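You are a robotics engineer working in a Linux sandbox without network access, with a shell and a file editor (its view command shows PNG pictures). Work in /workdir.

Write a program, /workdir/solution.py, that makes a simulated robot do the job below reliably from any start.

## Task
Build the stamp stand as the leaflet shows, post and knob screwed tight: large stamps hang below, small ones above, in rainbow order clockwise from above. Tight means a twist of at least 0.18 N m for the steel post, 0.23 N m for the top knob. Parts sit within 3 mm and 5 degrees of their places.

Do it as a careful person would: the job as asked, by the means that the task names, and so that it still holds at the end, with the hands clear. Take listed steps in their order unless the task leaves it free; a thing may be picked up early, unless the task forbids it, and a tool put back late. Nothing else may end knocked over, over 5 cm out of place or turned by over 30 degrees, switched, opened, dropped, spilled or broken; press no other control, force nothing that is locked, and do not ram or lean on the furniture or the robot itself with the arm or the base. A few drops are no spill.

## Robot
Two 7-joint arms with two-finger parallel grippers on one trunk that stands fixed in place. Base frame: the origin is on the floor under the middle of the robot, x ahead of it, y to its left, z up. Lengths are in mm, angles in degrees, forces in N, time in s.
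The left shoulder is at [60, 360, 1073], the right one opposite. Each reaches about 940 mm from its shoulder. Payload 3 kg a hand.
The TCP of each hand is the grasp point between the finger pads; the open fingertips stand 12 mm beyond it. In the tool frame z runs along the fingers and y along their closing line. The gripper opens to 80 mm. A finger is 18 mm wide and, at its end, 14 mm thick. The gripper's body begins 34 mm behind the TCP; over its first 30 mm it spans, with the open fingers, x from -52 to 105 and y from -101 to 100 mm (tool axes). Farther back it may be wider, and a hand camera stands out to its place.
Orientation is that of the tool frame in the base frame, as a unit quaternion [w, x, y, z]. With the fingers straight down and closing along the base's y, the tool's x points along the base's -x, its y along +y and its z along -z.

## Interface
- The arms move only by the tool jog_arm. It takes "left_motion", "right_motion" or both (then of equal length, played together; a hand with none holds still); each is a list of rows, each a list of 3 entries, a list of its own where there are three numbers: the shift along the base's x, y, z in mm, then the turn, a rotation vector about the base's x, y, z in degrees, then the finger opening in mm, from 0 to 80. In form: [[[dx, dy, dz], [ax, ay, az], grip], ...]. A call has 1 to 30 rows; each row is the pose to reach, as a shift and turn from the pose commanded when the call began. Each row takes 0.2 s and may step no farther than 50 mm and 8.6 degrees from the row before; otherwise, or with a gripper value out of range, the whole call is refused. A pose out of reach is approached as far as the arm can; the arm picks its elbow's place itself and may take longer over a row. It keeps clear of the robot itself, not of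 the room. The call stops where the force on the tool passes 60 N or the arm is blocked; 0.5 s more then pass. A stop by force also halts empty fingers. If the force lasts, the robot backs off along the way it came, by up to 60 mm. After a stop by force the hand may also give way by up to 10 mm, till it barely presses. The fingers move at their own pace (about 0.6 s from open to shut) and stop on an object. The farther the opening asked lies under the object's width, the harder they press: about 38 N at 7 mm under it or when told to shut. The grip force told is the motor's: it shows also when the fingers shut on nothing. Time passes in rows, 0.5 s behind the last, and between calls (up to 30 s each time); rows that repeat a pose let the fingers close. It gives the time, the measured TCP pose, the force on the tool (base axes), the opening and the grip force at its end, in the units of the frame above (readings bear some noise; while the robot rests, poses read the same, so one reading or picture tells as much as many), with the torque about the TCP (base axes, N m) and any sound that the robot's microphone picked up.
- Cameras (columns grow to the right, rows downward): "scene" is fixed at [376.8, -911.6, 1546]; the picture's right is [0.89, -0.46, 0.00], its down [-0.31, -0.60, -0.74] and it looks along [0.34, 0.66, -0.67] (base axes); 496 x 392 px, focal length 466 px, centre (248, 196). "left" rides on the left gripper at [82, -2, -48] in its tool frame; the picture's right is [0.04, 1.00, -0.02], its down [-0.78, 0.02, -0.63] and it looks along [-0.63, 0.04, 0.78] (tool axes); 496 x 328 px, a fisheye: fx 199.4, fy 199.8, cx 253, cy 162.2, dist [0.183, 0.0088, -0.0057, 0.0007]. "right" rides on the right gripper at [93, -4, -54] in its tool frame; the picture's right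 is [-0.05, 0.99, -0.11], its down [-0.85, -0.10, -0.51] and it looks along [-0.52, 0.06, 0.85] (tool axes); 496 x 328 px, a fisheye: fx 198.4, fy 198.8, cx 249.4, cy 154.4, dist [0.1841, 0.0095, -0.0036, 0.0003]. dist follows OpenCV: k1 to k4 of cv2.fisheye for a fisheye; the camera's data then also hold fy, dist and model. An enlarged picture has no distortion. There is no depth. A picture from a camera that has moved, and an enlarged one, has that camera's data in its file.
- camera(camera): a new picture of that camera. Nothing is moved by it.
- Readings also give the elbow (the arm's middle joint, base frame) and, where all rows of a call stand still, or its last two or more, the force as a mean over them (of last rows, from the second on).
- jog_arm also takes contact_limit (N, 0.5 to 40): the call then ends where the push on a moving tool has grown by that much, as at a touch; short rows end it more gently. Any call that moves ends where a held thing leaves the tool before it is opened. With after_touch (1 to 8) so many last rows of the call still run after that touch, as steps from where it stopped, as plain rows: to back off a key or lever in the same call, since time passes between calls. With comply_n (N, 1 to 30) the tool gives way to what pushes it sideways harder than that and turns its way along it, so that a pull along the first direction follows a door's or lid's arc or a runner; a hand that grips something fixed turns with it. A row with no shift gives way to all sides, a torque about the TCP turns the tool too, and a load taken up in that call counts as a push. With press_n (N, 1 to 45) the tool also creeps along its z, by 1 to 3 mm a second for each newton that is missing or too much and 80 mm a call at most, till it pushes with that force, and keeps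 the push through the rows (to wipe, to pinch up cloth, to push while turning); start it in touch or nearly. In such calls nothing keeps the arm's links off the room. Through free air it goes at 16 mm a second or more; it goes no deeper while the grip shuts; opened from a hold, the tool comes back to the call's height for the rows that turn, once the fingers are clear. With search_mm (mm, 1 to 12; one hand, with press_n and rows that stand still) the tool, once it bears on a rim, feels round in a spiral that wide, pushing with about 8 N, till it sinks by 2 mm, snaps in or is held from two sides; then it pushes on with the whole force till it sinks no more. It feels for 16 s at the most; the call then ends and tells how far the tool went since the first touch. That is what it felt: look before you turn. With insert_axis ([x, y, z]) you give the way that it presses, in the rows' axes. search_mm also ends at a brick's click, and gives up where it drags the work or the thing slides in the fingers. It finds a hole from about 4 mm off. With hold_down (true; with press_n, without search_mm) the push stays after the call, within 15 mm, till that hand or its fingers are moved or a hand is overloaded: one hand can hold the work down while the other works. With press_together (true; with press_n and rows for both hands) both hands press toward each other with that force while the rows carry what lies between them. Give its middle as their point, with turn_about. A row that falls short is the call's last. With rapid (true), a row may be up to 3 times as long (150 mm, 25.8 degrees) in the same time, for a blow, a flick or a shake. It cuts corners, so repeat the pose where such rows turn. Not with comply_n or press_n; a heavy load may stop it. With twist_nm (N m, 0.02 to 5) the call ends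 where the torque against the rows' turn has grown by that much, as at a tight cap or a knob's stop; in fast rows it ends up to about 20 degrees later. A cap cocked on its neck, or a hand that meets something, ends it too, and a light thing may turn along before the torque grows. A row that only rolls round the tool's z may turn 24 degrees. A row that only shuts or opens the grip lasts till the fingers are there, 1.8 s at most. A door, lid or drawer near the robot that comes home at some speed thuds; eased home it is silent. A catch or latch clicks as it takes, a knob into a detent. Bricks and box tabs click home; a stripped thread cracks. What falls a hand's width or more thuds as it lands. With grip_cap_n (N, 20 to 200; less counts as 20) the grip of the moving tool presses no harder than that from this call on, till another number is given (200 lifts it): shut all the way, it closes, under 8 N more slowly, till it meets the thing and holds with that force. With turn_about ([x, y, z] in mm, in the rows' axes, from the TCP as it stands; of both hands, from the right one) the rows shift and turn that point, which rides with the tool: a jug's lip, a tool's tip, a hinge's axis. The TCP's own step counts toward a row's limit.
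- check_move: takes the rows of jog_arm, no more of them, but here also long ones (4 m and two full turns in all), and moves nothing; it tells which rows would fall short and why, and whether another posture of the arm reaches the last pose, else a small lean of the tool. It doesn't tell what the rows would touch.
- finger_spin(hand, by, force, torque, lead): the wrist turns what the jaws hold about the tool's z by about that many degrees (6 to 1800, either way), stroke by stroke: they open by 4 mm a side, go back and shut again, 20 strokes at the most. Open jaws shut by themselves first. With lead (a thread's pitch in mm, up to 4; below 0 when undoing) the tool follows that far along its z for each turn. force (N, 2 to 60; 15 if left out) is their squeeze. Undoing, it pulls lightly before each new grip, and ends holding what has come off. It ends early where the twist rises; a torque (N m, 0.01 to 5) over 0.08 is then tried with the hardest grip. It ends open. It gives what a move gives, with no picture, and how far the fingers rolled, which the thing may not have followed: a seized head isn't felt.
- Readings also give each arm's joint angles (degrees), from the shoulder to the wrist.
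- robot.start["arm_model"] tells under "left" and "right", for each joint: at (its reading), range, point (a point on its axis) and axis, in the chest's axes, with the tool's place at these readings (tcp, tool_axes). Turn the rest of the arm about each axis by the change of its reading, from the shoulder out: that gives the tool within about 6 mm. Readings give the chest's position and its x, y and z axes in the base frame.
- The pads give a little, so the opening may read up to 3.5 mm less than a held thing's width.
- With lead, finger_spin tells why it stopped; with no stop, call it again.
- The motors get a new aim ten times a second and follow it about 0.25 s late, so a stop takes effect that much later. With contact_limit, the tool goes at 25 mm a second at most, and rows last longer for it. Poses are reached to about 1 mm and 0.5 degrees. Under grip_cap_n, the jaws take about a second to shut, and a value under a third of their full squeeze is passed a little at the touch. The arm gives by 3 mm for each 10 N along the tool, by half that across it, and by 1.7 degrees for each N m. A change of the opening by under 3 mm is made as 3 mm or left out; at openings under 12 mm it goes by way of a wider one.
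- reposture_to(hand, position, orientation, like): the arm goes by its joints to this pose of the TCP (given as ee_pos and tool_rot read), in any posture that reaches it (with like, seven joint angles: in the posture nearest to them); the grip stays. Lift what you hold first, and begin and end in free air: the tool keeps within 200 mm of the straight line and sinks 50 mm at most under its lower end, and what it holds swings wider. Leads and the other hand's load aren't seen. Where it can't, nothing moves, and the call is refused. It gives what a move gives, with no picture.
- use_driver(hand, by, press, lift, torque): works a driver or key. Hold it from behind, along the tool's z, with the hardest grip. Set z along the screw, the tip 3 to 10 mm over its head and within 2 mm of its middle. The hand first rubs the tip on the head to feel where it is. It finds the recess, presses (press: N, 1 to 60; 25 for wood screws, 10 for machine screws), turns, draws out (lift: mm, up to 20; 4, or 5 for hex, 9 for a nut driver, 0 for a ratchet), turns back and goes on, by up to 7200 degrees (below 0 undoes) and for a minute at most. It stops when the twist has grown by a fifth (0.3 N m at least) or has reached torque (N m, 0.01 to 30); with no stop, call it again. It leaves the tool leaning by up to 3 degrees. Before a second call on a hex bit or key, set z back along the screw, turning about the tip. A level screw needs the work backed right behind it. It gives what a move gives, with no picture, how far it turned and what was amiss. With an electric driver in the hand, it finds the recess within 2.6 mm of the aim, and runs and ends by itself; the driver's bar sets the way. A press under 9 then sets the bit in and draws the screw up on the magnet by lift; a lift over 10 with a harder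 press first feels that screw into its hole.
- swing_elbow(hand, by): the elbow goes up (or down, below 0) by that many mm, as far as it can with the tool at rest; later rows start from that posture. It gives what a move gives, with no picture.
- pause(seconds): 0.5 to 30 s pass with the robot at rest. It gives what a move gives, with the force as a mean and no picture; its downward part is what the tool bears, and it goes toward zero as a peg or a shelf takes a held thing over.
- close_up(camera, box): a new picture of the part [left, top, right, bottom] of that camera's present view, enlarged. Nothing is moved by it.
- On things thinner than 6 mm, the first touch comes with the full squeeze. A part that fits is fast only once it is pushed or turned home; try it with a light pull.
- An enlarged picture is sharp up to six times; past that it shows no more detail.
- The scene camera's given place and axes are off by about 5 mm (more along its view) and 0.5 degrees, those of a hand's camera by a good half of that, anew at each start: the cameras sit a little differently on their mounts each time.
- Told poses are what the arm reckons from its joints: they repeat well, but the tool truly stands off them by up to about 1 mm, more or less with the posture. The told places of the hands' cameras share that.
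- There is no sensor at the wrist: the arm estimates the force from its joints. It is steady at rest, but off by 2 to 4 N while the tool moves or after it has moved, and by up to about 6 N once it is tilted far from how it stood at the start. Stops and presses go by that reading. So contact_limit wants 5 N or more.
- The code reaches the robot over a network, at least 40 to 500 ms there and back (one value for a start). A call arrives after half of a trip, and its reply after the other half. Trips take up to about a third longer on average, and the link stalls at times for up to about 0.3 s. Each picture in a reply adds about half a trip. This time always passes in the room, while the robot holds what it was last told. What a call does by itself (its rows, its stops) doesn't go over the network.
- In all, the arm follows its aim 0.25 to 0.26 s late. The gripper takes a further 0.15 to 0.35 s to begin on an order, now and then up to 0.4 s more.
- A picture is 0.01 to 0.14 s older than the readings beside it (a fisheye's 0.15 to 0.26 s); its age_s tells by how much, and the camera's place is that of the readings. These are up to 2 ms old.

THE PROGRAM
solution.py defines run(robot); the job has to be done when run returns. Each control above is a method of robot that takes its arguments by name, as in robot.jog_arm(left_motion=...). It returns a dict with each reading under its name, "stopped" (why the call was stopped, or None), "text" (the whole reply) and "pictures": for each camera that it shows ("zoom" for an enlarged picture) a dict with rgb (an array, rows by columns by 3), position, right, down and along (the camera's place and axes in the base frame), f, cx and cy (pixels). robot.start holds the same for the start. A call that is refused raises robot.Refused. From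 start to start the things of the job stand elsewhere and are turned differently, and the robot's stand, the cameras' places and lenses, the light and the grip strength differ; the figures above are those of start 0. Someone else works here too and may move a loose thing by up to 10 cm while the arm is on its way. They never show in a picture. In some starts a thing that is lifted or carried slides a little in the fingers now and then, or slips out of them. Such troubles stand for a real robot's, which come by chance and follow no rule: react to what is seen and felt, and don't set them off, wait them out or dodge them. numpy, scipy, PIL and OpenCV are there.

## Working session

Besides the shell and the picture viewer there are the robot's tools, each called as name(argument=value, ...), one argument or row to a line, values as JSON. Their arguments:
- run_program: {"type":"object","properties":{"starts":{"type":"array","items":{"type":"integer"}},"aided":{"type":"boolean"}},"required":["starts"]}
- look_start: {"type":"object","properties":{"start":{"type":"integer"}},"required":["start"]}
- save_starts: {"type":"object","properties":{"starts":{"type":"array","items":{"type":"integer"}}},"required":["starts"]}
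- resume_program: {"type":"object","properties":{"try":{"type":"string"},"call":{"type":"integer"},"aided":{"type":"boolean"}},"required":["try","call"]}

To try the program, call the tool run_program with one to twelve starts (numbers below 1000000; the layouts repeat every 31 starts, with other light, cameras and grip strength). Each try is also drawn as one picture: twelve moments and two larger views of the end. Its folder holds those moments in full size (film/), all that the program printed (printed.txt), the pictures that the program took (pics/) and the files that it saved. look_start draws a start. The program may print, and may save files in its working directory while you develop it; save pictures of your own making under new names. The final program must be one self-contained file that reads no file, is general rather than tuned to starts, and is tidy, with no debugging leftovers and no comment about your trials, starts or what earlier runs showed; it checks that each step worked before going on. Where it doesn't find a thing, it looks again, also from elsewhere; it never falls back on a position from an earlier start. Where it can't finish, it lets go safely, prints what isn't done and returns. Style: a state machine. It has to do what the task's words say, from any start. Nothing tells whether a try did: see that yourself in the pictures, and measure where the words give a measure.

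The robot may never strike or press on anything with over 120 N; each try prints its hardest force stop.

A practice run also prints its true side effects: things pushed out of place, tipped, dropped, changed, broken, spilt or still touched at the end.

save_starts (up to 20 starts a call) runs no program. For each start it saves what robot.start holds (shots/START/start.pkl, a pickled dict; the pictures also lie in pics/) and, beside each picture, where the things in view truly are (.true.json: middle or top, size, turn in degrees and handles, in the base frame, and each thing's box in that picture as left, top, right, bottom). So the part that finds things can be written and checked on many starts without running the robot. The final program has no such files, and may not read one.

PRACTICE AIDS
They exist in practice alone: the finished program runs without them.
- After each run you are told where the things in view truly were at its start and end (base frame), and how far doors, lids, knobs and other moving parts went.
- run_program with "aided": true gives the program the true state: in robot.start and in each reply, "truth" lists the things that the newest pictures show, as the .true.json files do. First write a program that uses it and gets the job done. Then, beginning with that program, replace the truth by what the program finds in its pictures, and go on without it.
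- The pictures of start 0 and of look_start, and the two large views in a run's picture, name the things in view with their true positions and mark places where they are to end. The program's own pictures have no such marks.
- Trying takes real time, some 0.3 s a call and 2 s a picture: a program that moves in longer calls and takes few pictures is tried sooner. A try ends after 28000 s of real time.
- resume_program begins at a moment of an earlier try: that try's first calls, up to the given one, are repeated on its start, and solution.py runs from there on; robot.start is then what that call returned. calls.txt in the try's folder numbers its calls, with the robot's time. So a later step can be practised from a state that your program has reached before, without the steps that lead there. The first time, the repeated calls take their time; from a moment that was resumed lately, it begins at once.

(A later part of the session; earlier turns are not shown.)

run_program(
  starts=[20,22,23,25,26,27,47,51,53,54,55,58],
  aided=true,
)

```text
start 20: the program ran to its end; ended at 881 s after 521 calls; force stops 1, the hardest at 60 N; side effects: none; picture: runs/043_start20/film.png
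truly, at the start (base frame, mm): stamp stand foot middle [509.0, -317.0, 802.0], turned 95.0 degrees; large slotted disc middle [580.0, -94.0, 752.0], turned -96.0 degrees; large red stamp middle [825.0, -610.0, 782.0], turned -85.0 degrees; large orange stamp middle [688.0, -505.0, 782.0], turned -88.0 degrees; large yellow stamp middle [607.0, -571.0, 782.0], turned -71.0 degrees; large green stamp middle [456.0, -510.0, 782.0], turned 20.0 degrees; large blue stamp middle [515.0, -495.0, 782.0], turned -79.0 degrees; large purple stamp middle [551.0, -564.0, 782.0], turned -102.0 degrees; small slotted disc middle [648.0, -716.0, 752.0], turned -11.0 degrees; small red stamp middle [622.0, -503.0, 782.0], turned -15.0 degrees; small orange stamp middle [710.0, -264.0, 782.0], turned -103.0 degrees; small yellow stamp middle [496.0, -550.0, 782.0], turned 67.0 degrees; small green stamp middle [455.0, -581.0, 782.0], turned 27.0 degrees; small blue stamp middle [517.0, -635.0, 782.0], turned -133.0 degrees; small purple stamp middle [468.0, -452.0, 782.0], turned -107.0 degrees; steel post middle [715.0, -51.0, 815.0], turned 157.0 degrees
truly, at the end (base frame, mm): stamp stand foot middle [508.0, -321.0, 802.0], turned -83.0 degrees; large slotted disc middle [508.0, -321.0, 839.0], turned 57.0 degrees; large red stamp middle [451.0, -283.0, 820.0], turned 146.0 degrees; large orange stamp middle [512.0, -256.0, 820.0], turned -134.0 degrees; large yellow stamp middle [566.0, -290.0, 820.0], turned -151.0 degrees; large green stamp middle [563.0, -357.0, 820.0], turned -96.0 degrees; large blue stamp middle [505.0, -387.0, 820.0], turned 7.0 degrees; large purple stamp middle [449.0, -351.0, 820.0], turned 82.0 degrees; small slotted disc middle [508.0,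 -320.0, 944.0], turned -3.0 degrees; small red stamp middle [622.0, -503.0, 782.0], turned -15.0 degrees; small orange stamp middle [710.0, -264.0, 782.0], turned -103.0 degrees; small yellow stamp middle [496.0, -550.0, 782.0], turned 67.0 degrees; small green stamp middle [455.0, -581.0, 782.0], turned 27.0 degrees; small blue stamp middle [517.0, -635.0, 782.0], turned -133.0 degrees; small purple stamp middle [468.0, -452.0, 782.0], turned -107.0 degrees; steel post middle [508.0, -321.0, 907.0], turned -130.0 degrees
Giving up: things have moved near the knob.
Not done: the small orange stamp isn't on the stand; the small red stamp isn't on the stand; the small yellow stamp isn't on the stand; the small green stamp isn't on the stand; the small purple stamp isn't on the stand; the small blue stamp isn't on the stand; the knob isn't tight.

start 22: the program ran to its end; ended at 1159 s after 658 calls; force stops 0; side effects: none; picture: runs/043_start22/film.png
truly, at the start (base frame, mm): stamp stand foot middle [383.0, -242.0, 802.0], turned 72.0 degrees; large slotted disc middle [442.0, -30.0, 754.0], turned -108.0 degrees; large red stamp middle [371.0, -358.0, 782.0], turned 148.0 degrees; large orange stamp middle [500.0, -532.0, 782.0], turned 74.0 degrees; large yellow stamp middle [463.0, -429.0, 782.0], turned -149.0 degrees; large green stamp middle [362.0, -422.0, 782.0], turned 120.0 degrees; large blue stamp middle [522.0, -442.0, 782.0], turned -112.0 degrees; large purple stamp middle [424.0, -515.0, 782.0], turned 42.0 degrees; small slotted disc middle [427.0, -660.0, 754.0], turned -122.0 degrees; small red stamp middle [482.0, -345.0, 782.0], turned 49.0 degrees; small orange stamp middle [310.0, -491.0, 782.0], turned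 74.0 degrees; small yellow stamp middle [520.0, -285.0, 782.0], turned 4.0 degrees; small green stamp middle [497.0, -192.0, 782.0], turned -7.0 degrees; small blue stamp middle [602.0, -552.0, 782.0], turned -138.0 degrees; small purple stamp middle [352.0, -487.0, 782.0], turned -159.0 degrees; steel post middle [571.0, -14.0, 814.0], turned 150.0 degrees
truly, at the end (base frame, mm): stamp stand foot middle [381.0, -248.0, 802.0], turned 58.0 degrees; large slotted disc middle [381.0, -248.0, 838.0], turned -152.0 degrees; large red stamp middle [412.0, -303.0, 819.0], turned 171.0 degrees; large orange stamp middle [349.0, -303.0, 819.0], turned 124.0 degrees; large yellow stamp middle [317.0, -248.0, 819.0], turned -5.0 degrees; large green stamp middle [349.0, -192.0, 819.0], turned -129.0 degrees; large blue stamp middle [413.0, -194.0, 819.0], turned -85.0 degrees; large purple stamp middle [445.0, -249.0, 819.0], turned 115.0 degrees; small slotted disc middle [381.0, -248.0, 939.0], turned 28.0 degrees; small red stamp middle [404.0, -291.0, 920.0], turned 58.0 degrees; small orange stamp middle [356.0, -291.0, 920.0], turned -11.0 degrees; small yellow stamp middle [332.0, -247.0, 920.0], turned 170.0 degrees; small green stamp middle [357.0, -205.0, 920.0], turned 99.0 degrees; small blue stamp middle [407.0, -207.0, 920.0], turned 64.0 degrees; small purple stamp middle [432.0, -251.0, 920.0], turned -173.0 degrees; steel post middle [381.0, -248.0, 903.0], turned -155.0 degrees
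The stamp stand is built.

start 23: the program ran to its end; ended at 1378 s after 639 calls; force stops 0; side effects: none; picture: runs/043_start23/film.png
truly, at the start (base frame, mm): stamp stand foot middle [501.0, -298.0, 798.0], turned -113.0 degrees; large slotted disc middle [408.0, -61.0, 749.0], turned -152.0 degrees; large red stamp middle [347.0, -288.0, 778.0], turned -163.0 degrees; large orange stamp middle [651.0, -606.0, 778.0], turned -35.0 degrees; large yellow stamp middle [340.0, -224.0, 778.0], turned 76.0 degrees; large green stamp middle [271.0, -458.0, 778.0], turned -86.0 degrees; large blue stamp middle [463.0, -431.0, 778.0], turned -8.0 degrees; large purple stamp middle [419.0, -518.0, 778.0], turned 2.0 degrees; small slotted disc middle [487.0, -742.0, 749.0], turned -178.0 degrees; small red stamp middle [377.0, -682.0, 778.0], turned 48.0 degrees; small orange stamp middle [526.0, -425.0, 778.0], turned 16.0 degrees; small yellow stamp middle [514.0, -616.0, 778.0], turned 102.0 degrees; small green stamp middle [348.0, -355.0, 778.0], turned -101.0 degrees; small blue stamp middle [382.0, -607.0, 778.0], turned -150.0 degrees; small purple stamp middle [279.0, -602.0, 778.0], turned -127.0 degrees; steel post middle [557.0, -64.0, 811.0], turned -71.0 degrees
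truly, at the end (base frame, mm): stamp stand foot middle [501.0, -296.0, 798.0], turned 125.0 degrees; large slotted disc middle [500.0, -296.0, 835.0], turned 42.0 degrees; large red stamp middle [437.0, -310.0, 816.0], turned 53.0 degrees; large orange stamp middle [457.0, -249.0, 816.0], turned -119.0 degrees; large yellow stamp middle [519.0, -235.0, 816.0], turned -7.0 degrees; large green stamp middle [563.0, -282.0, 816.0], turned 179.0 degrees; large blue stamp middle [544.0, -345.0, 816.0], turned -9.0 degrees; large purple stamp middle [481.0, -357.0, 816.0], turned -23.0 degrees; small slotted disc middle [501.0, -296.0, 937.0], turned -139.0 degrees; small red stamp middle [452.0, -307.0, 918.0], turned 108.0 degrees; small orange stamp middle [468.0, -259.0, 918.0], turned -104.0 degrees; small yellow stamp middle [518.0, -249.0, 918.0], turned 161.0 degrees; small green stamp middle [550.0, -287.0, 918.0], turned 151.0 degrees; small blue stamp middle [534.0, -333.0, 918.0], turned 17.0 degrees; small purple stamp middle [485.0, -343.0, 918.0], turned -164.0 degrees; steel post middle [501.0, -296.0, 900.0], turned -7.0 degrees
The stamp stand is built.

start 25: the program ran to its end; ended at 682 s after 416 calls; force stops 0; side effects: none; picture: runs/043_start25/film.png
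truly, at the start (base frame, mm): stamp stand foot middle [663.0, -89.0, 810.0], turned -84.0 degrees; large slotted disc middle [503.0, 133.0, 765.0], turned 157.0 degrees; large red stamp middle [812.0, -359.0, 792.0], turned 9.0 degrees; large orange stamp middle [580.0, -144.0, 792.0], turned -174.0 degrees; large yellow stamp middle [709.0, -252.0, 792.0], turned 78.0 degrees; large green stamp middle [496.0, -42.0, 792.0], turned -73.0 degrees; large blue stamp middle [731.0, -166.0, 792.0], turned -56.0 degrees; large purple stamp middle [955.0, -270.0, 792.0], turned -177.0 degrees; small slotted disc middle [695.0, -465.0, 765.0], turned -108.0 degrees; small red stamp middle [911.0, -351.0, 792.0], turned -123.0 degrees; small orange stamp middle [636.0, -194.0, 792.0], turned 17.0 degrees; small yellow stamp middle [610.0, -248.0, 792.0], turned -81.0 degrees; small green stamp middle [575.0, -283.0, 792.0], turned 13.0 degrees; small blue stamp middle [713.0, -306.0, 792.0], turned -94.0 degrees; small purple stamp middle [777.0, -265.0, 792.0], turned -161.0 degrees; steel post middle [666.0, 202.0, 822.0], turned -140.0 degrees
truly, at the end (base frame, mm): stamp stand foot middle [674.0, -86.0, 810.0], turned -95.0 degrees; large slotted disc middle [674.0, -86.0, 844.0], turned 116.0 degrees; large red stamp middle [724.0, -119.0, 826.0], turned 108.0 degrees; large orange stamp middle [671.0, -145.0, 826.0], turned -160.0 degrees; large yellow stamp middle [620.0, -113.0, 826.0], turned 57.0 degrees; large green stamp middle [625.0, -53.0, 826.0], turned -72.0 degrees; large blue stamp middle [679.0, -27.0, 826.0], turned 125.0 degrees; large purple stamp middle [955.0, -270.0, 792.0], turned -177.0 degrees; small slotted disc middle [695.0, -465.0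, 765.0], turned -108.0 degrees; small red stamp middle [911.0, -351.0, 792.0], turned -123.0 degrees; small orange stamp middle [636.0, -194.0, 792.0], turned 17.0 degrees; small yellow stamp middle [610.0, -248.0, 792.0], turned -81.0 degrees; small green stamp middle [575.0, -283.0, 792.0], turned 13.0 degrees; small blue stamp middle [713.0, -306.0, 792.0], turned -94.0 degrees; small purple stamp middle [777.0, -265.0, 792.0], turned -161.0 degrees; steel post middle [674.0, -86.0, 904.0], turned -11.0 degrees
Not found: the large purple stamp.
Not done: the small disc isn't on the stand; the small orange stamp isn't on the stand; the small red stamp isn't on the stand; the small yellow stamp isn't on the stand; the small green stamp isn't on the stand; the small blue stamp isn't on the stand; the small purple stamp isn't on the stand; the knob isn't on the stand; the large purple stamp isn't on the stand.

start 26: the program ran to its end; ended at 1439 s after 825 calls; force stops 0; side effects: none; picture: runs/043_start26/film.png
truly, at the start (base frame, mm): stamp stand foot middle [555.0, -200.0, 806.0], turned 24.0 degrees; large slotted disc middle [455.0, 141.0, 756.0], turned -163.0 degrees; large red stamp middle [413.0, -42.0, 786.0], turned -146.0 degrees; large orange stamp middle [548.0, -419.0, 786.0], turned -68.0 degrees; large yellow stamp middle [719.0, -489.0, 786.0], turned 168.0 degrees; large green stamp middle [616.0, -586.0, 786.0], turned 62.0 degrees; large blue stamp middle [494.0, -334.0, 786.0], turned -175.0 degrees; large purple stamp middle [416.0, -169.0, 786.0], turned -35.0 degrees; small slotted disc middle [457.0, -623.0, 756.0], turned -176.0 degrees; small red stamp middle [605.0, -411.0, 786.0], turned 8.0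 degrees; small orange stamp middle [525.0, -20.0, 786.0], turned -43.0 degrees; small yellow stamp middle [437.0, -324.0, 786.0], turned -76.0 degrees; small green stamp middle [394.0, -238.0, 786.0], turned 150.0 degrees; small blue stamp middle [395.0, -293.0, 786.0], turned -139.0 degrees; small purple stamp middle [429.0, -445.0, 786.0], turned -160.0 degrees; steel post middle [591.0, 87.0, 818.0], turned -168.0 degrees
truly, at the end (base frame, mm): stamp stand foot middle [556.0, -198.0, 806.0], turned 86.0 degrees; large slotted disc middle [556.0, -198.0, 843.0], turned -133.0 degrees; large red stamp middle [507.0, -156.0, 824.0], turned 3.0 degrees; large orange stamp middle [568.0, -135.0, 824.0], turned -170.0 degrees; large yellow stamp middle [618.0, -180.0, 824.0], turned -8.0 degrees; large green stamp middle [603.0, -242.0, 824.0], turned -139.0 degrees; large blue stamp middle [543.0, -261.0, 824.0], turned -85.0 degrees; large purple stamp middle [494.0, -218.0, 824.0], turned 30.0 degrees; small slotted disc middle [556.0, -199.0, 946.0], turned -133.0 degrees; small red stamp middle [518.0, -163.0, 927.0], turned -26.0 degrees; small orange stamp middle [567.0, -150.0, 927.0], turned -129.0 degrees; small yellow stamp middle [605.0, -184.0, 927.0], turned 109.0 degrees; small green stamp middle [592.0, -234.0, 927.0], turned -123.0 degrees; small blue stamp middle [543.0, -247.0, 927.0], turned -75.0 degrees; small purple stamp middle [507.0, -213.0, 927.0], turned -119.0 degrees; steel post middle [556.0, -198.0, 909.0], turned -9.0 degrees
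Not done: the large blue stamp is off its place; the large purple stamp is off its place.

start 27: the program ran to its end; ended at 1306 s after 795 calls; force stops 0; side effects: none; picture: runs/043_start27/film.png
truly, at the start (base frame, mm): stamp stand foot middle [369.0, -248.0, 801.0], turned -155.0 degrees; large slotted disc middle [383.0, -41.0, 752.0], turned -7.0 degrees; large red stamp middle [399.0, -466.0, 781.0], turned -86.0 degrees; large orange stamp middle [266.0, -380.0, 781.0], turned 130.0 degrees; large yellow stamp middle [288.0, -616.0, 781.0], turned 57.0 degrees; large green stamp middle [338.0, -515.0, 781.0], turned 29.0 degrees; large blue stamp middle [399.0, -678.0, 781.0], turned 115.0 degrees; large purple stamp middle [234.0, -608.0, 781.0], turned -131.0 degrees; small slotted disc middle [441.0, -817.0, 752.0], turned 146.0 degrees; small red stamp middle [313.0, -443.0, 781.0], turned 98.0 degrees; small orange stamp middle [360.0, -392.0, 781.0], turned -110.0 degrees; small yellow stamp middle [257.0, -746.0, 781.0], turned 26.0 degrees; small green stamp middle [479.0, -394.0, 781.0], turned -178.0 degrees; small blue stamp middle [312.0, -382.0, 781.0], turned -60.0 degrees; small purple stamp middle [438.0, -416.0, 781.0], turned -157.0 degrees; steel post middle [526.0, -73.0, 813.0], turned -25.0 degrees
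truly, at the end (base frame, mm): stamp stand foot middle [373.0, -250.0, 801.0], turned 144.0 degrees; large slotted disc middle [373.0, -251.0, 837.0], turned -85.0 degrees; large red stamp middle [411.0, -303.0, 818.0], turned -150.0 degrees; large orange stamp middle [348.0, -309.0, 818.0], turned -139.0 degrees; large yellow stamp middle [309.0, -258.0, 818.0], turned -116.0 degrees; large green stamp middle [335.0, -199.0, 818.0], turned 143.0 degrees; large blue stamp middle [399.0, -192.0, 818.0], turned -166.0 degrees; large purple stamp middle [436.0, -243.0, 818.0], turned -134.0 degrees; small slotted disc middle [373.0, -250.0, 938.0], turned -25.0 degrees; small red stamp middle [402.0, -291.0, 920.0], turned 44.0 degrees; small orange stamp middle [352.0, -296.0, 920.0], turned 160.0 degrees; small yellow stamp middle [323.0, -256.0, 920.0], turned -124.0 degrees; small green stamp middle [343.0, -210.0, 920.0], turned -53.0 degrees; small blue stamp middle [393.0, -203.0, 920.0], turned 42.0 degrees; small purple stamp middle [424.0, -244.0, 920.0], turned -163.0 degrees; steel post middle [373.0, -250.0, 902.0], turned 82.0 degrees
The stamp stand is built.

start 47: the program ran to its end; ended at 1256 s after 770 calls; force stops 0; side effects: none; picture: runs/043_start47/film.png
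truly, at the start (base frame, mm): stamp stand foot middle [517.0, -199.0, 794.0], turned -90.0 degrees; large slotted disc middle [469.0, -25.0, 749.0], turned -80.0 degrees; large red stamp middle [642.0, -587.0, 776.0], turned 97.0 degrees; large orange stamp middle [617.0, -466.0, 776.0], turned 29.0 degrees; large yellow stamp middle [430.0, -322.0, 776.0], turned -76.0 degrees; large green stamp middle [589.0, -344.0, 776.0], turned 154.0 degrees; large blue stamp middle [432.0, -451.0, 776.0], turned 12.0 degrees; large purple stamp middle [392.0, -525.0, 776.0], turned -163.0 degrees; small slotted disc middle [531.0, -711.0, 749.0], turned 73.0 degrees; small red stamp middle [704.0, -559.0, 776.0], turned 34.0 degrees; small orange stamp middle [487.0, -441.0, 776.0], turned 143.0 degrees; small yellow stamp middle [410.0, -268.0, 776.0], turned -102.0 degrees; small green stamp middle [496.0, -372.0, 776.0], turned 145.0 degrees; small blue stamp middle [391.0, -163.0, 776.0], turned -27.0 degrees; small purple stamp middle [743.0, -486.0, 776.0], turned 32.0 degrees; steel post middle [604.0, 16.0, 806.0], turned -10.0 degrees
truly, at the end (base frame, mm): stamp stand foot middle [521.0, -199.0, 794.0], turned -95.0 degrees; large slotted disc middle [521.0, -199.0, 828.0], turned -104.0 degrees; large red stamp middle [579.0, -213.0, 811.0], turned 145.0 degrees; large orange stamp middle [538.0, -257.0, 811.0], turned -177.0 degrees; large yellow stamp middle [480.0, -243.0, 811.0], turned 175.0 degrees; large green stamp middle [464.0, -185.0, 811.0], turned 68.0 degrees; large blue stamp middle [505.0, -143.0, 811.0], turned -154.0 degrees; large purple stamp middle [561.0, -156.0, 811.0], turned -45.0 degrees; small slotted disc middle [521.0, -200.0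, 922.0], turned 136.0 degrees; small red stamp middle [565.0, -211.0, 905.0], turned -161.0 degrees; small orange stamp middle [534.0, -243.0, 905.0], turned -113.0 degrees; small yellow stamp middle [489.0, -233.0, 905.0], turned -68.0 degrees; small green stamp middle [476.0, -189.0, 905.0], turned 118.0 degrees; small blue stamp middle [508.0, -156.0, 905.0], turned -78.0 degrees; small purple stamp middle [553.0, -166.0, 905.0], turned 150.0 degrees; steel post middle [521.0, -199.0, 889.0], turned -169.0 degrees
The stamp stand is built.

start 51: the program ran to its end; ended at 1055 s after 500 calls; force stops 0; side effects: none; picture: runs/043_start51/film.png
truly, at the start (base frame, mm): stamp stand foot middle [509.0, -317.0, 802.0], turned 95.0 degrees; large slotted disc middle [580.0, -94.0, 752.0], turned -96.0 degrees; large red stamp middle [825.0, -610.0, 782.0], turned -85.0 degrees; large orange stamp middle [688.0, -505.0, 782.0], turned -88.0 degrees; large yellow stamp middle [607.0, -571.0, 782.0], turned -71.0 degrees; large green stamp middle [456.0, -510.0, 782.0], turned 20.0 degrees; large blue stamp middle [515.0, -495.0, 782.0], turned -79.0 degrees; large purple stamp middle [551.0, -564.0, 782.0], turned -102.0 degrees; small slotted disc middle [648.0, -716.0, 752.0], turned -11.0 degrees; small red stamp middle [622.0, -503.0, 782.0], turned -15.0 degrees; small orange stamp middle [710.0, -264.0, 782.0], turned -103.0 degrees; small yellow stamp middle [496.0, -550.0, 782.0], turned 67.0 degrees; small green stamp middle [455.0, -581.0, 782.0], turned 27.0 degrees; small blue stamp middle [518.0, -635.0, 782.0], turned -133.0 degrees; small purple stamp middle [468.0, -452.0, 782.0], turned -107.0 degrees; steel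 post middle [715.0, -51.0, 815.0], turned 157.0 degrees
truly, at the end (base frame, mm): stamp stand foot middle [513.0, -310.0, 802.0], turned 94.0 degrees; large slotted disc middle [513.0, -311.0, 839.0], turned -113.0 degrees; large red stamp middle [576.0, -336.0, 820.0], turned 25.0 degrees; large orange stamp middle [523.0, -377.0, 820.0], turned 34.0 degrees; large yellow stamp middle [461.0, -351.0, 820.0], turned 14.0 degrees; large green stamp middle [452.0, -285.0, 820.0], turned 95.0 degrees; large blue stamp middle [504.0, -245.0, 820.0], turned -138.0 degrees; large purple stamp middle [566.0, -271.0, 820.0], turned -88.0 degrees; small slotted disc middle [514.0, -311.0, 944.0], turned 7.0 degrees; small red stamp middle [622.0, -503.0, 782.0], turned -15.0 degrees; small orange stamp middle [710.0, -264.0, 782.0], turned -103.0 degrees; small yellow stamp middle [496.0, -550.0, 782.0], turned 67.0 degrees; small green stamp middle [455.0, -581.0, 782.0], turned 27.0 degrees; small blue stamp middle [518.0, -635.0, 782.0], turned -133.0 degrees; small purple stamp middle [468.0, -452.0, 782.0], turned -107.0 degrees; steel post middle [513.0, -310.0, 907.0], turned 59.0 degrees
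Giving up: things have moved near the knob.
Not done: the small red stamp isn't on the stand; the small orange stamp isn't on the stand; the small yellow stamp isn't on the stand; the small green stamp isn't on the stand; the small blue stamp isn't on the stand; the small purple stamp isn't on the stand; the knob isn't tight.

start 53: the program ran to its end; ended at 1352 s after 798 calls; force stops 0; side effects: none; picture: runs/043_start53/film.png
truly, at the start (base frame, mm): stamp stand foot middle [383.0, -242.0, 802.0], turned 72.0 degrees; large slotted disc middle [442.0, -30.0, 754.0], turned -108.0 degrees; large red stamp middle [371.0, -358.0, 782.0], turned 148.0 degrees; large orange stamp middle [500.0, -532.0, 782.0], turned 74.0 degrees; large yellow stamp middle [463.0, -429.0, 782.0], turned -149.0 degrees; large green stamp middle [362.0, -422.0, 782.0], turned 120.0 degrees; large blue stamp middle [522.0, -442.0, 782.0], turned -112.0 degrees; large purple stamp middle [424.0, -515.0, 782.0], turned 42.0 degrees; small slotted disc middle [427.0, -660.0, 754.0], turned -122.0 degrees; small red stamp middle [482.0, -345.0, 782.0], turned 49.0 degrees; small orange stamp middle [310.0, -491.0, 782.0], turned 74.0 degrees; small yellow stamp middle [520.0, -285.0, 782.0], turned 4.0 degrees; small green stamp middle [497.0, -192.0, 782.0], turned -7.0 degrees; small blue stamp middle [602.0, -552.0, 782.0], turned -138.0 degrees; small purple stamp middle [352.0, -487.0, 782.0], turned -159.0 degrees; steel post middle [571.0, -14.0, 814.0], turned 150.0 degrees
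truly, at the end (base frame, mm): stamp stand foot middle [383.0, -242.0, 802.0], turned 164.0 degrees; large slotted disc middle [384.0, -242.0, 838.0], turned -36.0 degrees; large red stamp middle [421.0, -190.0, 819.0], turned -14.0 degrees; large orange stamp middle [448.0, -247.0, 819.0], turned -124.0 degrees; large yellow stamp middle [410.0, -300.0, 819.0], turned 85.0 degrees; large green stamp middle [348.0, -294.0, 819.0], turned -30.0 degrees; large blue stamp middle [321.0, -236.0, 819.0], turned 27.0 degrees; large purple stamp middle [357.0, -183.0, 819.0], turned -145.0 degrees; small slotted disc middle [384.0, -242.0, 939.0], turned 84.0 degrees; small red stamp middle [412.0, -202.0, 920.0], turned 173.0 degrees; small orange stamp middle [434.0, -247.0, 920.0], turned 116.0 degrees; small yellow stamp middle [403.0, -288.0, 920.0], turned -15.0 degrees; small green stamp middle [355.0, -281.0, 920.0], turned 179.0 degrees; small blue stamp middle [335.0, -237.0, 920.0], turned 96.0 degrees; small purple stamp middle [363.0, -197.0, 920.0], turned -9.0 degrees; steel post middle [383.0, -242.0, 903.0], turned -40.0 degrees
Giving up: the left arm has no way to the small orange stamp.
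The stamp stand is built.

start 54: the program ran to its end; ended at 1135 s after 684 calls; force stops 0; side effects: none; picture: runs/043_start54/film.png
truly, at the start (base frame, mm): stamp stand foot middle [501.0, -298.0, 798.0], turned -113.0 degrees; large slotted disc middle [408.0, -62.0, 749.0], turned -152.0 degrees; large red stamp middle [347.0, -288.0, 778.0], turned -163.0 degrees; large orange stamp middle [651.0, -606.0, 778.0], turned -35.0 degrees; large yellow stamp middle [340.0, -224.0, 778.0], turned 76.0 degrees; large green stamp middle [271.0, -458.0, 778.0], turned -86.0 degrees; large blue stamp middle [463.0, -431.0, 778.0], turned -8.0 degrees; large purple stamp middle [419.0, -518.0, 778.0], turned 2.0 degrees; small slotted disc middle [486.0, -742.0, 749.0], turned -178.0 degrees; small red stamp middle [377.0, -682.0, 778.0], turned 48.0 degrees; small orange stamp middle [525.0, -426.0, 778.0], turned 16.0 degrees; small yellow stamp middle [514.0, -616.0, 778.0], turned 102.0 degrees; small green stamp middle [348.0, -355.0, 778.0], turned -101.0 degrees; small blue stamp middle [382.0, -607.0, 778.0], turned -150.0 degrees; small purple stamp middle [279.0, -602.0, 778.0], turned -127.0 degrees; steel post middle [557.0, -64.0, 811.0], turned -71.0 degrees
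truly, at the end (base frame, mm): stamp stand foot middle [502.0, -294.0, 798.0], turned -54.0 degrees; large slotted disc middle [503.0, -294.0, 835.0], turned -136.0 degrees; large red stamp middle [566.0, -277.0, 816.0], turned 129.0 degrees; large orange stamp middle [548.0, -339.0, 816.0], turned 65.0 degrees; large yellow stamp middle [486.0, -356.0, 816.0], turned 176.0 degrees; large green stamp middle [440.0, -310.0, 816.0], turned 25.0 degrees; large blue stamp middle [457.0, -247.0, 816.0], turned 175.0 degrees; large purple stamp middle [520.0, -232.0, 816.0], turned 173.0 degrees; small slotted disc middle [503.0, -294.0, 937.0], turned 164.0 degrees; small red stamp middle [551.0, -282.0, 918.0], turned -57.0 degrees; small orange stamp middle [538.0, -331.0, 918.0], turned 6.0 degrees; small yellow stamp middle [491.0, -342.0, 918.0], turned 175.0 degrees; small green stamp middle [456.0, -306.0, 918.0], turned -62.0 degrees; small blue stamp middle [468.0, -258.0, 918.0], turned -159.0 degrees; small purple stamp middle [516.0, -246.0, 918.0], turned 19.0 degrees; steel post middle [502.0, -294.0, 900.0], turned 180.0 degrees
The stamp stand is built.

start 55: the program ran to its end; ended at 1118 s after 611 calls; force stops 0; side effects: none; picture: runs/043_start55/film.png
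truly, at the start (base frame, mm): stamp stand foot middle [577.0, -398.0, 798.0], turned -81.0 degrees; large slotted disc middle [518.0, -144.0, 752.0], turned -2.0 degrees; large red stamp middle [704.0, -758.0, 779.0], turned -49.0 degrees; large orange stamp middle [489.0, -604.0, 779.0], turned 69.0 degrees; large yellow stamp middle [480.0, -671.0, 779.0], turned -43.0 degrees; large green stamp middle [435.0, -468.0, 779.0], turned 87.0 degrees; large blue stamp middle [626.0, -641.0, 779.0], turned 178.0 degrees; large purple stamp middle [373.0, -706.0, 779.0], turned 84.0 degrees; small slotted disc middle [471.0, -792.0, 752.0], turned -21.0 degrees; small red stamp middle [492.0, -550.0, 779.0], turned -113.0 degrees; small orange stamp middle [419.0, -596.0, 779.0], turned 11.0 degrees; small yellow stamp middle [742.0, -692.0, 779.0], turned 123.0 degrees; small green stamp middle [561.0, -539.0, 779.0], turned -28.0 degrees; small blue stamp middle [422.0, -535.0, 779.0], turned 14.0 degrees; small purple stamp middle [432.0, -305.0, 779.0], turned 122.0 degrees; steel post middle [665.0, -156.0, 809.0], turned 52.0 degrees
truly, at the end (base frame, mm): stamp stand foot middle [577.0, -397.0, 798.0], turned -82.0 degrees; large slotted disc middle [576.0, -397.0, 831.0], turned -34.0 degrees; large red stamp middle [636.0, -402.0, 814.0], turned 154.0 degrees; large orange stamp middle [603.0, -451.0, 814.0], turned 102.0 degrees; large yellow stamp middle [543.0, -448.0, 814.0], turned -22.0 degrees; large green stamp middle [516.0, -395.0, 814.0], turned 24.0 degrees; large blue stamp middle [550.0, -344.0, 814.0], turned -162.0 degrees; large purple stamp middle [610.0, -348.0, 814.0], turned 139.0 degrees; small slotted disc middle [576.0, -397.0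, 926.0], turned 27.0 degrees; small red stamp middle [624.0, -400.0, 909.0], turned -22.0 degrees; small orange stamp middle [598.0, -438.0, 909.0], turned 152.0 degrees; small yellow stamp middle [551.0, -436.0, 909.0], turned 144.0 degrees; small green stamp middle [529.0, -394.0, 909.0], turned -79.0 degrees; small blue stamp middle [556.0, -355.0, 909.0], turned -24.0 degrees; small purple stamp middle [602.0, -359.0, 909.0], turned -158.0 degrees; steel post middle [577.0, -397.0, 892.0], turned 177.0 degrees
The stamp stand is built.

start 58: the program ran to its end; ended at 1339 s after 888 calls; force stops 0; side effects: none; picture: runs/043_start58/film.png
truly, at the start (base frame, mm): stamp stand foot middle [369.0, -248.0, 801.0], turned -155.0 degrees; large slotted disc middle [383.0, -41.0, 752.0], turned -7.0 degrees; large red stamp middle [399.0, -466.0, 781.0], turned -86.0 degrees; large orange stamp middle [266.0, -380.0, 781.0], turned 130.0 degrees; large yellow stamp middle [288.0, -616.0, 781.0], turned 57.0 degrees; large green stamp middle [338.0, -515.0, 781.0], turned 29.0 degrees; large blue stamp middle [399.0, -678.0, 781.0], turned 115.0 degrees; large purple stamp middle [234.0, -608.0, 781.0], turned -131.0 degrees; small slotted disc middle [441.0, -817.0, 752.0], turned 146.0 degrees; small red stamp middle [313.0, -443.0, 781.0], turned 98.0 degrees; small orange stamp middle [360.0, -392.0, 781.0], turned -110.0 degrees; small yellow stamp middle [257.0, -746.0, 781.0], turned 26.0 degrees; small green stamp middle [479.0, -394.0, 781.0], turned -178.0 degrees; small blue stamp middle [312.0, -382.0, 781.0], turned -60.0 degrees; small purple stamp middle [438.0, -416.0, 781.0], turned -157.0 degrees; steel post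 middle [526.0, -73.0, 813.0], turned -25.0 degrees
truly, at the end (base frame, mm): stamp stand foot middle [372.0, -250.0, 801.0], turned 145.0 degrees; large slotted disc middle [371.0, -250.0, 837.0], turned -87.0 degrees; large red stamp middle [407.0, -304.0, 818.0], turned 158.0 degrees; large orange stamp middle [343.0, -308.0, 818.0], turned -10.0 degrees; large yellow stamp middle [308.0, -255.0, 818.0], turned -131.0 degrees; large green stamp middle [336.0, -198.0, 818.0], turned -147.0 degrees; large blue stamp middle [399.0, -193.0, 818.0], turned 155.0 degrees; large purple stamp middle [434.0, -246.0, 818.0], turned -139.0 degrees; small slotted disc middle [371.0, -250.0, 938.0], turned -27.0 degrees; small red stamp middle [398.0, -292.0, 920.0], turned 77.0 degrees; small orange stamp middle [348.0, -294.0, 920.0], turned -167.0 degrees; small yellow stamp middle [321.0, -253.0, 920.0], turned -126.0 degrees; small green stamp middle [344.0, -209.0, 920.0], turned 125.0 degrees; small blue stamp middle [393.0, -205.0, 920.0], turned 28.0 degrees; small purple stamp middle [421.0, -248.0, 920.0], turned 171.0 degrees; steel post middle [372.0, -250.0, 902.0], turned 80.0 degrees
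The stamp stand is built.
```

```bash
cd /workdir/dev && ./tr '043_*' | cut -c1-260; python3 chk.py '043_*' | cut -c1-200
```

```text
== 043_start20  521 881 END cpu 47
ADJUST Lblue: 190 | MOVE_STAND Lorange: 289 | things have moved near knob: 397 409 421 433 445 457 469 481 493 505 | SEARCH knob: 399 411 423 435 447 459 471 483 495 507 | 
== 043_start22  658 1159 END cpu 49
MOVE_STAND Lyellow: 275 | SET_DOWN knob: 309 | ADJUST Lgreen: 353 | MOVE_STAND Sred: 574 | 
== 043_start23  639 1378 END cpu 41
SET_DOWN knob: 82 | search_mm: 145 | MOVE_STAND Lpurple: 307 | SET_DOWN Sgreen: 589 | 
== 043_start25  416 682 END cpu 45
Lpurple cant be gripped: 282 288 294 300 302 | SEARCH Lyellow: 304 | 
== 043_start26  825 1439 END cpu 58
SET_DOWN knob: 86 | SEARCH Lblue: 262 | ADJUST Lblue: 274 418 | MOVE_STAND Lpurple: 331 | ADJUST Lyellow: 388 | ADJUST Lgreen: 403 463 | ADJUST Lorange: 433 | ADJUST Lpurple: 448 | SET_DOWN Sorange: 517 | left hand lost its hold: 522 | SEARCH Sorange: 526 | se
== 043_start27  795 1305 END cpu 67
SET_DOWN knob: 86 469 | MOVE_STAND Lorange: 254 | TROUBLE NoWayleft arm has no way to Lorange: 286 293 300 307 | SET_DOWN Sgreen: 427 | SET_DOWN Spurple: 448 | search_mm: 497 | TROUBLE NoWayleft arm has no way to Sred: 632 639 646 653 | MOVE_STAND Sred: 679 | 
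== 043_start47  770 1256 END cpu 60
SET_DOWN knob: 83 | search_mm: 140 | right hand lost its hold: 195 245 | SEARCH Lorange: 198 383 | SEARCH Lblue: 248 | MOVE_STAND Lgreen: 315 | SET_DOWN Lorange: 370 399 | MOVE_STAND Lorange: 410 | SET_DOWN Sorange: 504 | SET_DOWN Sgreen: 525 | 
== 043_start51  500 1054 END cpu 45
search_mm: 117 | ADJUST Lblue: 309 | things have moved near knob: 376 388 400 412 424 436 448 460 472 484 | SEARCH knob: 378 390 402 414 426 438 450 462 474 486 | 
== 043_start53  798 1352 END cpu 66
SET_DOWN knob: 82 | left hand lost its hold: 111 179 | SEARCH Ldisc: 114 161 | SEARCH post: 182 | search_mm: 211 | MOVE_STAND Lred: 304 | TROUBLE NoWayleft arm has no way to Sorange: 627 | MOVE_STAND Sorange: 653 | SEARCH Sorange: 706 716 726 736 746 756 766 7
== 043_start54  684 1135 END cpu 52
SET_DOWN knob: 82 | TROUBLE NoWayleft arm has no way to Lgreen: 195 223 | MOVE_STAND Lred: 290 | right hand lost its hold: 390 | SEARCH Sdisc: 393 | MOVE_STAND Sgreen: 623 | 
== 043_start55  611 1117 END cpu 40
things have moved near Ldisc: 83 | SEARCH Ldisc: 86 | Lgreen didnt slide into its slot: 285 | ADJUST Sgreen: 594 | 
== 043_start58  888 1339 END cpu 76
foot isnt to be seen: 12 | Ldisc isnt where it was: 60 | SET_DOWN knob: 153 | search_mm: 210 620 | MOVE_STAND Lorange: 319 | TROUBLE NoWayleft arm has no way to Lorange: 352 359 366 373 405 437 444 451 458 465 | ADJUST Sdisc: 544 | SET_DOWN Sgreen: 571 | SET_D
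043_start20 2.1 1.5 1.5 0.8 0.7 0.3 | 170.3 231.2 209.3 289.3 366.6 177.6 tiers -180 foot moves []
043_start22 1.8 2.0 2.2 2.0 1.9 1.2 | 0.9 1.6 1.0 1.1 1.1 1.9 tiers 0 foot moves []
043_start23 0.8 1.5 1.4 0.8 0.8 1.4 | 1.5 1.1 0.9 0.8 1.1 0.9 tiers -1 foot moves []
043_start25 0.6 1.4 0.8 0.7 1.1 309.6 | 199.6 303.4 278.9 229.6 157.4 179.7 tiers 76 foot moves [(170, 11)]
043_start26 2.9 2.9 1.4 1.2 2.0 1.1 | 1.5 0.7 0.4 1.2 2.2 0.9 tiers -0 foot moves []
043_start27 1.3 2.3 1.4 1.3 1.4 2.7 | 0.3 0.7 1.6 1.6 2.0 2.0 tiers 0 foot moves []
043_start47 0.5 0.7 1.1 1.2 1.6 1.6 | 1.1 1.7 0.5 0.2 0.7 0.6 tiers 0 foot moves []
043_start51 2.0 1.9 1.2 0.3 0.9 0.2 | 173.6 249.8 260.9 325.6 357.0 152.8 tiers -60 foot moves [(171, 8)]
043_start53 0.6 1.7 0.4 1.6 0.9 1.2 | 1.1 0.7 1.4 1.1 0.4 0.9 tiers 0 foot moves []
043_start54 1.3 1.8 1.1 0.3 0.9 1.1 | 1.0 0.7 2.0 2.0 0.3 1.0 tiers 0 foot moves []
043_start55 0.8 0.6 1.2 2.2 1.3 1.0 | 1.4 1.0 0.5 0.6 1.3 1.3 tiers 1 foot moves []
043_start58 0.8 1.4 2.2 2.2 1.4 1.6 | 0.3 0.7 0.4 1.1 0.8 0.6 tiers 0 foot moves []
```

```bash
cd /workdir/dev && n=$(grep -n "FETCH knob" ../runs/043_start51/log.txt | head -1 | awk '{print $2}'); echo $n; grep -n "knob" ../runs/043_start51/log.txt | head -3; W=210 ./lg 043_start51 $n $((n+42)) a | head -90
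```

```text
351
333: 351   761   plan turn 0 ('knob', 'right', -15, 12, np.float64(2.2)) cpu 0.0
334: 351   761 FETCH knob right
340: 361   780 DELIVER knob right
 351 761 placed small disc True 0.96 off [0. 0. 1.] -0.2 err [ 0.4 -0.2 0.6] tilt 0 yaw 7.0 dyaw 0.6
 351 761 CHOOSE small disc right
 351 761 plan turn 0 (knob,right,-15,12,(2.2)) cpu 0.0
 351 761 FETCH knob right
 353 767 . r 13 [695.9,-397.9,825.7] F [-0.2,-0.7,0.5] Mz -0.09 gap 46.5 0.2 q [ 14 44 -20 92 13 62 -18] 
 356 772 . r 8 (cl 10) [685.4,-401.4,790] F [0.4,-0.9,1] Mz 0.17 gap 46.5 0.0 q [ 14 46 -20 95 14 57 -19] 
 359 776 . r 5 (cl 10) [679.3,-400.8,767.5] F [1.1,-0.9,2.2] Mz 0.03 gap 46.5 0.1 q [ 14 48 -19 95 14 55 -19] 
 360 778 . r 1 [679.4,-400.9,767] F [0.9,-2.3,1.6] Mz 0.02 gap 32.5 30.5 q [ 14 48 -19 95 14 55 -19] 
 361 780 . r 5 [678.8,-400.9,806.6] F [0,-2.1,0.5] Mz -0.18 gap 32.5 29.9 q [ 14 43 -20 97 12 58 -19] 
 361 780 DELIVER knob right
 361 780 MOUNT knob right
 363 784 . r 13 [514.7,-310.9,1007.7] F [0.3,-1.3,1.7] Mz -0.01 gap 32.5 29.2 q [ 27 -3 -20 129 -2 69 -2] 
 365 786 hold knob 0.94 tcp shift [ 0.1 0.2 -0.6] rot [-0. 1.1 -0. ] 
 365 786 stand small disc True 0.99 el 0.89 moved [-0.3 -0.2 -0.1] -0.1 err [ 0.2 -0.3 0.5] tilt 0 yaw 7.0 dyaw 0.5
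 365 786 way [array([ 514.3,-311.5,1006.3]),array([ 514.3,-311.5,975.8])]
 366 788 . r 3 (cl 6) [514.7,-311.5,994.2] F [0.8,-1.3,0.8] Mz 0.07 gap 32.5 30.3 q [ 27 -2 -20 130 -2 66 -3] 
 367 790 ! r 9 (cl 6) [513.8,-311,983.4] F [0.1,-1.8,1.6] Mz 0.11 gap 32.5 30.1 q [ 27 -2 -20 132 -2 64 -3] stopped in row 6: force; the 
 367 790 SCREW knob right
 368 792 . r 1 [514.3,-311.7,983.5] F [0.2,-1.4,1.5] Mz 0.04 gap 36.8 0.1 q [ 27 -1 -20 132 -2 64 -3] 
 369 794 . r 1 [514.3,-311.7,983.5] F [0.2,-1.4,1.6] Mz 0.04 gap 44.8 0.0 q [ 27 -1 -20 132 -2 64 -3] 
 370 796 . r 6 [527.9,-308.5,1042.1] F [0,-2.3,2.4] Mz -0.18 gap 44.8 0.1 q [ 26 -4 -20 125 -2 73 -2] 
 370 796 SCREW knob right
 372 802 . r 25 [513.3,-310.4,1044.2] F [0.1,-1.4,1.3] Mz 0.07 gap 47.6 0.0 q [ 39 -16 -31 138 -10 56 -172] 
 374 804 stand small disc False 0.52 el 0.87 moved [0. 0. 0.] 0.0 err [-0.3 0.2 0.5] tilt 0 yaw 7.0 dyaw 0.5
 374 804 stand small disc False 0.52 el 0.87 moved [0. 0. 0.] 0.0 err [-0.3 0.2 0.5] tilt 0 yaw 7.0 dyaw 0.5
 374 804 stand small disc False 0.44 el 0.87 moved [0. 0. 0.] -3.0 err [-0.3 0.2 0.5] tilt 0 yaw 7.0 dyaw 0.5
 374 804 stand small disc False 0.21 el 0.87 moved [-21.1 -4.9 0. ] 16.5 err [-0.3 0.2 0.5] tilt 0 yaw 7.0 dyaw 0.5
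 374 804 stand small disc False 0.19 el 0.87 moved [53. 82.7 0. ] -15.0 err [-0.3 0.2 0.5] tilt 0 yaw 7.0 dyaw 0.5
 374 804 stand small disc False 0.08 el 0.87 moved [194.5 76. 0. ] -6.0 err [-0.3 0.2 0.5] tilt 0 yaw 7.0 dyaw 0.5
 374 804 stand small disc False 0.17 el 0.87 moved [-21.5 19.7 0. ] -9.0 err [-0.3 0.2 0.5] tilt 0 yaw 7.0 dyaw 0.5
 374 804 stand small disc False 0.17 el 0.87 moved [31.5 92.6 0. ] 27.0 err [-0.3 0.2 0.5] tilt 0 yaw 7.0 dyaw 0.5
 374 804 stand small disc False 0.33 el 0.87 moved [ 31.5 -53.2 0. ] 16.5 err [-0.3 0.2 0.5] tilt 0 yaw 7.0 dyaw 0.5
 376 807 stand small disc False 0.50 el 0.87 moved [0. 0. 0.] -3.0 err [-0.3 0.2 0.5] tilt 0 yaw 7.0 dyaw 0.5
 376 807 stand small disc False 0.41 el 0.87 moved [-21.1 -4.9 0. ] 16.5 err [-0.3 0.2 0.5] tilt 0 yaw 7.0 dyaw 0.5
 376 807 stand small disc False 0.02 el 0.87 moved [295.6 136.6 0. ] -10.5 err [-0.3 0.2 0.5] tilt 0 yaw 7.0 dyaw 0.5
 376 807 stand small disc False 0.14 el 0.87 moved [187.8 76. 0. ] -3.0 err [-0.3 0.2 0.5] tilt 0 yaw 7.0 dyaw 0.5
 376 807 stand small disc False 0.10 el 0.87 moved [-21.5 19.7 0. ] -9.0 err [-0.3 0.2 0.5] tilt 0 yaw 7.0 dyaw 0.5
 376 807 stand small disc False 0.22 el 0.87 moved [31.5 92.6 0. ] 27.0 err [-0.3 0.2 0.5] tilt 0 yaw 7.0 dyaw 0.5
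 376 807 stand small disc False 0.12 el 0.87 moved [150.9 258.4 0. ] 30.0 err [-0.3 0.2 0.5] tilt 0 yaw 7.0 dyaw 0.5
 376 807 TROUBLE Trouble(things have moved near the knob) 
 376 807 RECOVER knob right
 378 810 stand small disc False 0.53 el 0.87 moved [0. 0. 0.] -3.0 err [-0.3 0.2 0.5] tilt 0 yaw 7.0 dyaw 0.5
 378 810 stand small disc False 0.11 el 0.87 moved [268.6 129.9 0. ] -4.5 err [-0.3 0.2 0.5] tilt 0 yaw 7.0 dyaw 0.5
 378 810 stand small disc False 0.25 el 0.87 moved [-21.1 -4.9 0. ] 18.0 err [-0.3 0.2 0.5] tilt 0 yaw 7.0 dyaw 0.5
 378 810 stand small disc False 0.47 el 0.87 moved [369.7 -72.2 0. ] 6.0 err [-0.3 0.2 0.5] tilt 0 yaw 7.0 dyaw 0.5
 378 810 stand small disc False 0.12 el 0.87 moved [-21.5 19.7 0. ] -9.0 err [-0.3 0.2 0.5] tilt 0 yaw 7.0 dyaw 0.5
 378 810 stand small disc False 0.25 el 0.87 moved [31.5 99.3 0. ] 22.5 err [-0.3 0.2 0.5] tilt 0 yaw 7.0 dyaw 0.5
 378 810 stand small disc False 0.07 el 0.87 moved [164.1 404.2 0. ] 30.0 err [-0.3 0.2 0.5] tilt 0 yaw 7.0 dyaw 0.5
 378 810 CHOOSE knob right
 378 810 SEARCH knob right
 380 817 . r 26 [444.1,-318,1063.9] F [0.2,-0.4,0] Mz 0.15 gap 47.6 0.1 q [ 7 -28 -1 148 -1 60 0] 
 382 819 stand small disc True 0.94 el 0.74 moved [ 1.2 -0.1 -0. ] 0.2 err [0.8 0.1 0.4] tilt 0 yaw 7.0 dyaw 0.7
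 382 819 CHOOSE knob right
 382 819 SCREW knob right
 384 826 . r 24 [515.4,-311,1043.8] F [0.5,-2.1,1.8] Mz 0.17 gap 47.6 0.1 q [ 38 -16 -30 138 -10 56 -172] 
 386 828 stand small disc False 0.42 el 0.87 moved [0. 0. 0.] 0.0 err [0.8 0.1 0.4] tilt 0 yaw 7.0 dyaw 0.7
 386 828 stand small disc False 0.42 el 0.87 moved [0. 0. 0.] 0.0 err [0.8 0.1 0.4] tilt 0 yaw 7.0 dyaw 0.7
 386 828 stand small disc False 0.52 el 0.87 moved [0. 0. 0.] -1.5 err [0.8 0.1 0.4] tilt 0 yaw 7.0 dyaw 0.7
 386 828 stand small disc False 0.44 el 0.87 moved [-19.9 1.7 0. ] -10.5 err [0.8 0.1 0.4] tilt 0 yaw 7.0 dyaw 0.7
 386 828 stand small disc False 0.09 el 0.87 moved [188.9 75.8 0. ] 0.0 err [0.8 0.1 0.4] tilt 0 yaw 7.0 dyaw 0.7
 386 828 stand small disc False 0.36 el 0.87 moved [ 34. -112.8 0. ] -6.0 err [0.8 0.1 0.4] tilt 0 yaw 7.0 dyaw 0.7
 386 828 stand small disc False 0.23 el 0.87 moved [32.7 92.5 0. ] 27.0 err [0.8 0.1 0.4] tilt 0 yaw 7.0 dyaw 0.7
 386 828 stand small disc False 0.14 el 0.87 moved [-20.3 -26.8 0. ] 15.0 err [0.8 0.1 0.4] tilt 0 yaw 7.0 dyaw 0.7
 386 828 stand small disc False 0.00 el 0.87 moved [ 112.2 -212.5 0. ] 30.0 err [0.8 0.1 0.4] tilt 0 yaw 7.0 dyaw 0.7
 388 830 stand small disc False 0.38 el 0.87 moved [0. 0. 0.] -1.5 err [0.8 0.1 0.4] tilt 0 yaw 7.0 dyaw 0.7
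 388 830 stand small disc False 0.44 el 0.87 moved [-19.9 1.7 0. ] -9.0 err [0.8 0.1 0.4] tilt 0 yaw 7.0 dyaw 0.7
 388 830 stand small disc False 0.06 el 0.87 moved [296.7 136.5 0. ] -13.5 err [0.8 0.1 0.4] tilt 0 yaw 7.0 dyaw 0.7
 388 830 stand small disc False 0.21 el 0.87 moved [364.1 -38.7 0. ] 30.0 err [0.8 0.1 0.4] tilt 0 yaw 7.0 dyaw 0.7
 388 830 stand small disc False 0.22 el 0.87 moved [32.7 92.5 0. ] 25.5 err [0.8 0.1 0.4] tilt 0 yaw 7.0 dyaw 0.7
 388 830 stand small disc False 0.19 el 0.87 moved [-20.3 19.6 0. ] -7.5 err [0.8 0.1 0.4] tilt 0 yaw 7.0 dyaw 0.7
 388 830 stand small disc False 0.12 el 0.87 moved [152. 251.6 0. ] 30.0 err [0.8 0.1 0.4] tilt 0 yaw 7.0 dyaw 0.7
 388 830 TROUBLE Trouble(things have moved near the knob) 
 388 830 RECOVER knob right
 390 833 stand small disc False 0.48 el 0.87 moved [0. 0. 0.] -1.5 err [0.8 0.1 0.4] tilt 0 yaw 7.0 dyaw 0.7
 390 833 stand small disc False 0.45 el 0.87 moved [-19.9 1.7 0. ] -7.5 err [0.8 0.1 0.4] tilt 0 yaw 7.0 dyaw 0.7
 390 833 stand small disc False 0.11 el 0.87 moved [188.9 75.8 0. ] -3.0 err [0.8 0.1 0.4] tilt 0 yaw 7.0 dyaw 0.7
 390 833 stand small disc False 0.49 el 0.87 moved [370.8 -72.4 0. ] 6.0 err [0.8 0.1 0.4] tilt 0 yaw 7.0 dyaw 0.7
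 390 833 stand small disc False 0.21 el 0.87 moved [32.7 92.5 0. ] 25.5 err [0.8 0.1 0.4] tilt 0 yaw 7.0 dyaw 0.7
 390 833 stand small disc False 0.19 el 0.87 moved [-20.3 19.6 0. ] -7.5 err [0.8 0.1 0.4] tilt 0 yaw 7.0 dyaw 0.7
 390 833 stand small disc False 0.12 el 0.87 moved [152. 251.6 0. ] 30.0 err [0.8 0.1 0.4] tilt 0 yaw 7.0 dyaw 0.7
 390 833 CHOOSE knob right
 390 833 SEARCH knob right
 392 841 . r 26 [444.7,-319.4,1063.5] F [0.9,-1.4,0.6] Mz -0.03 gap 47.6 0.0 q [ 6 -28 0 148 0 60 0] 
```

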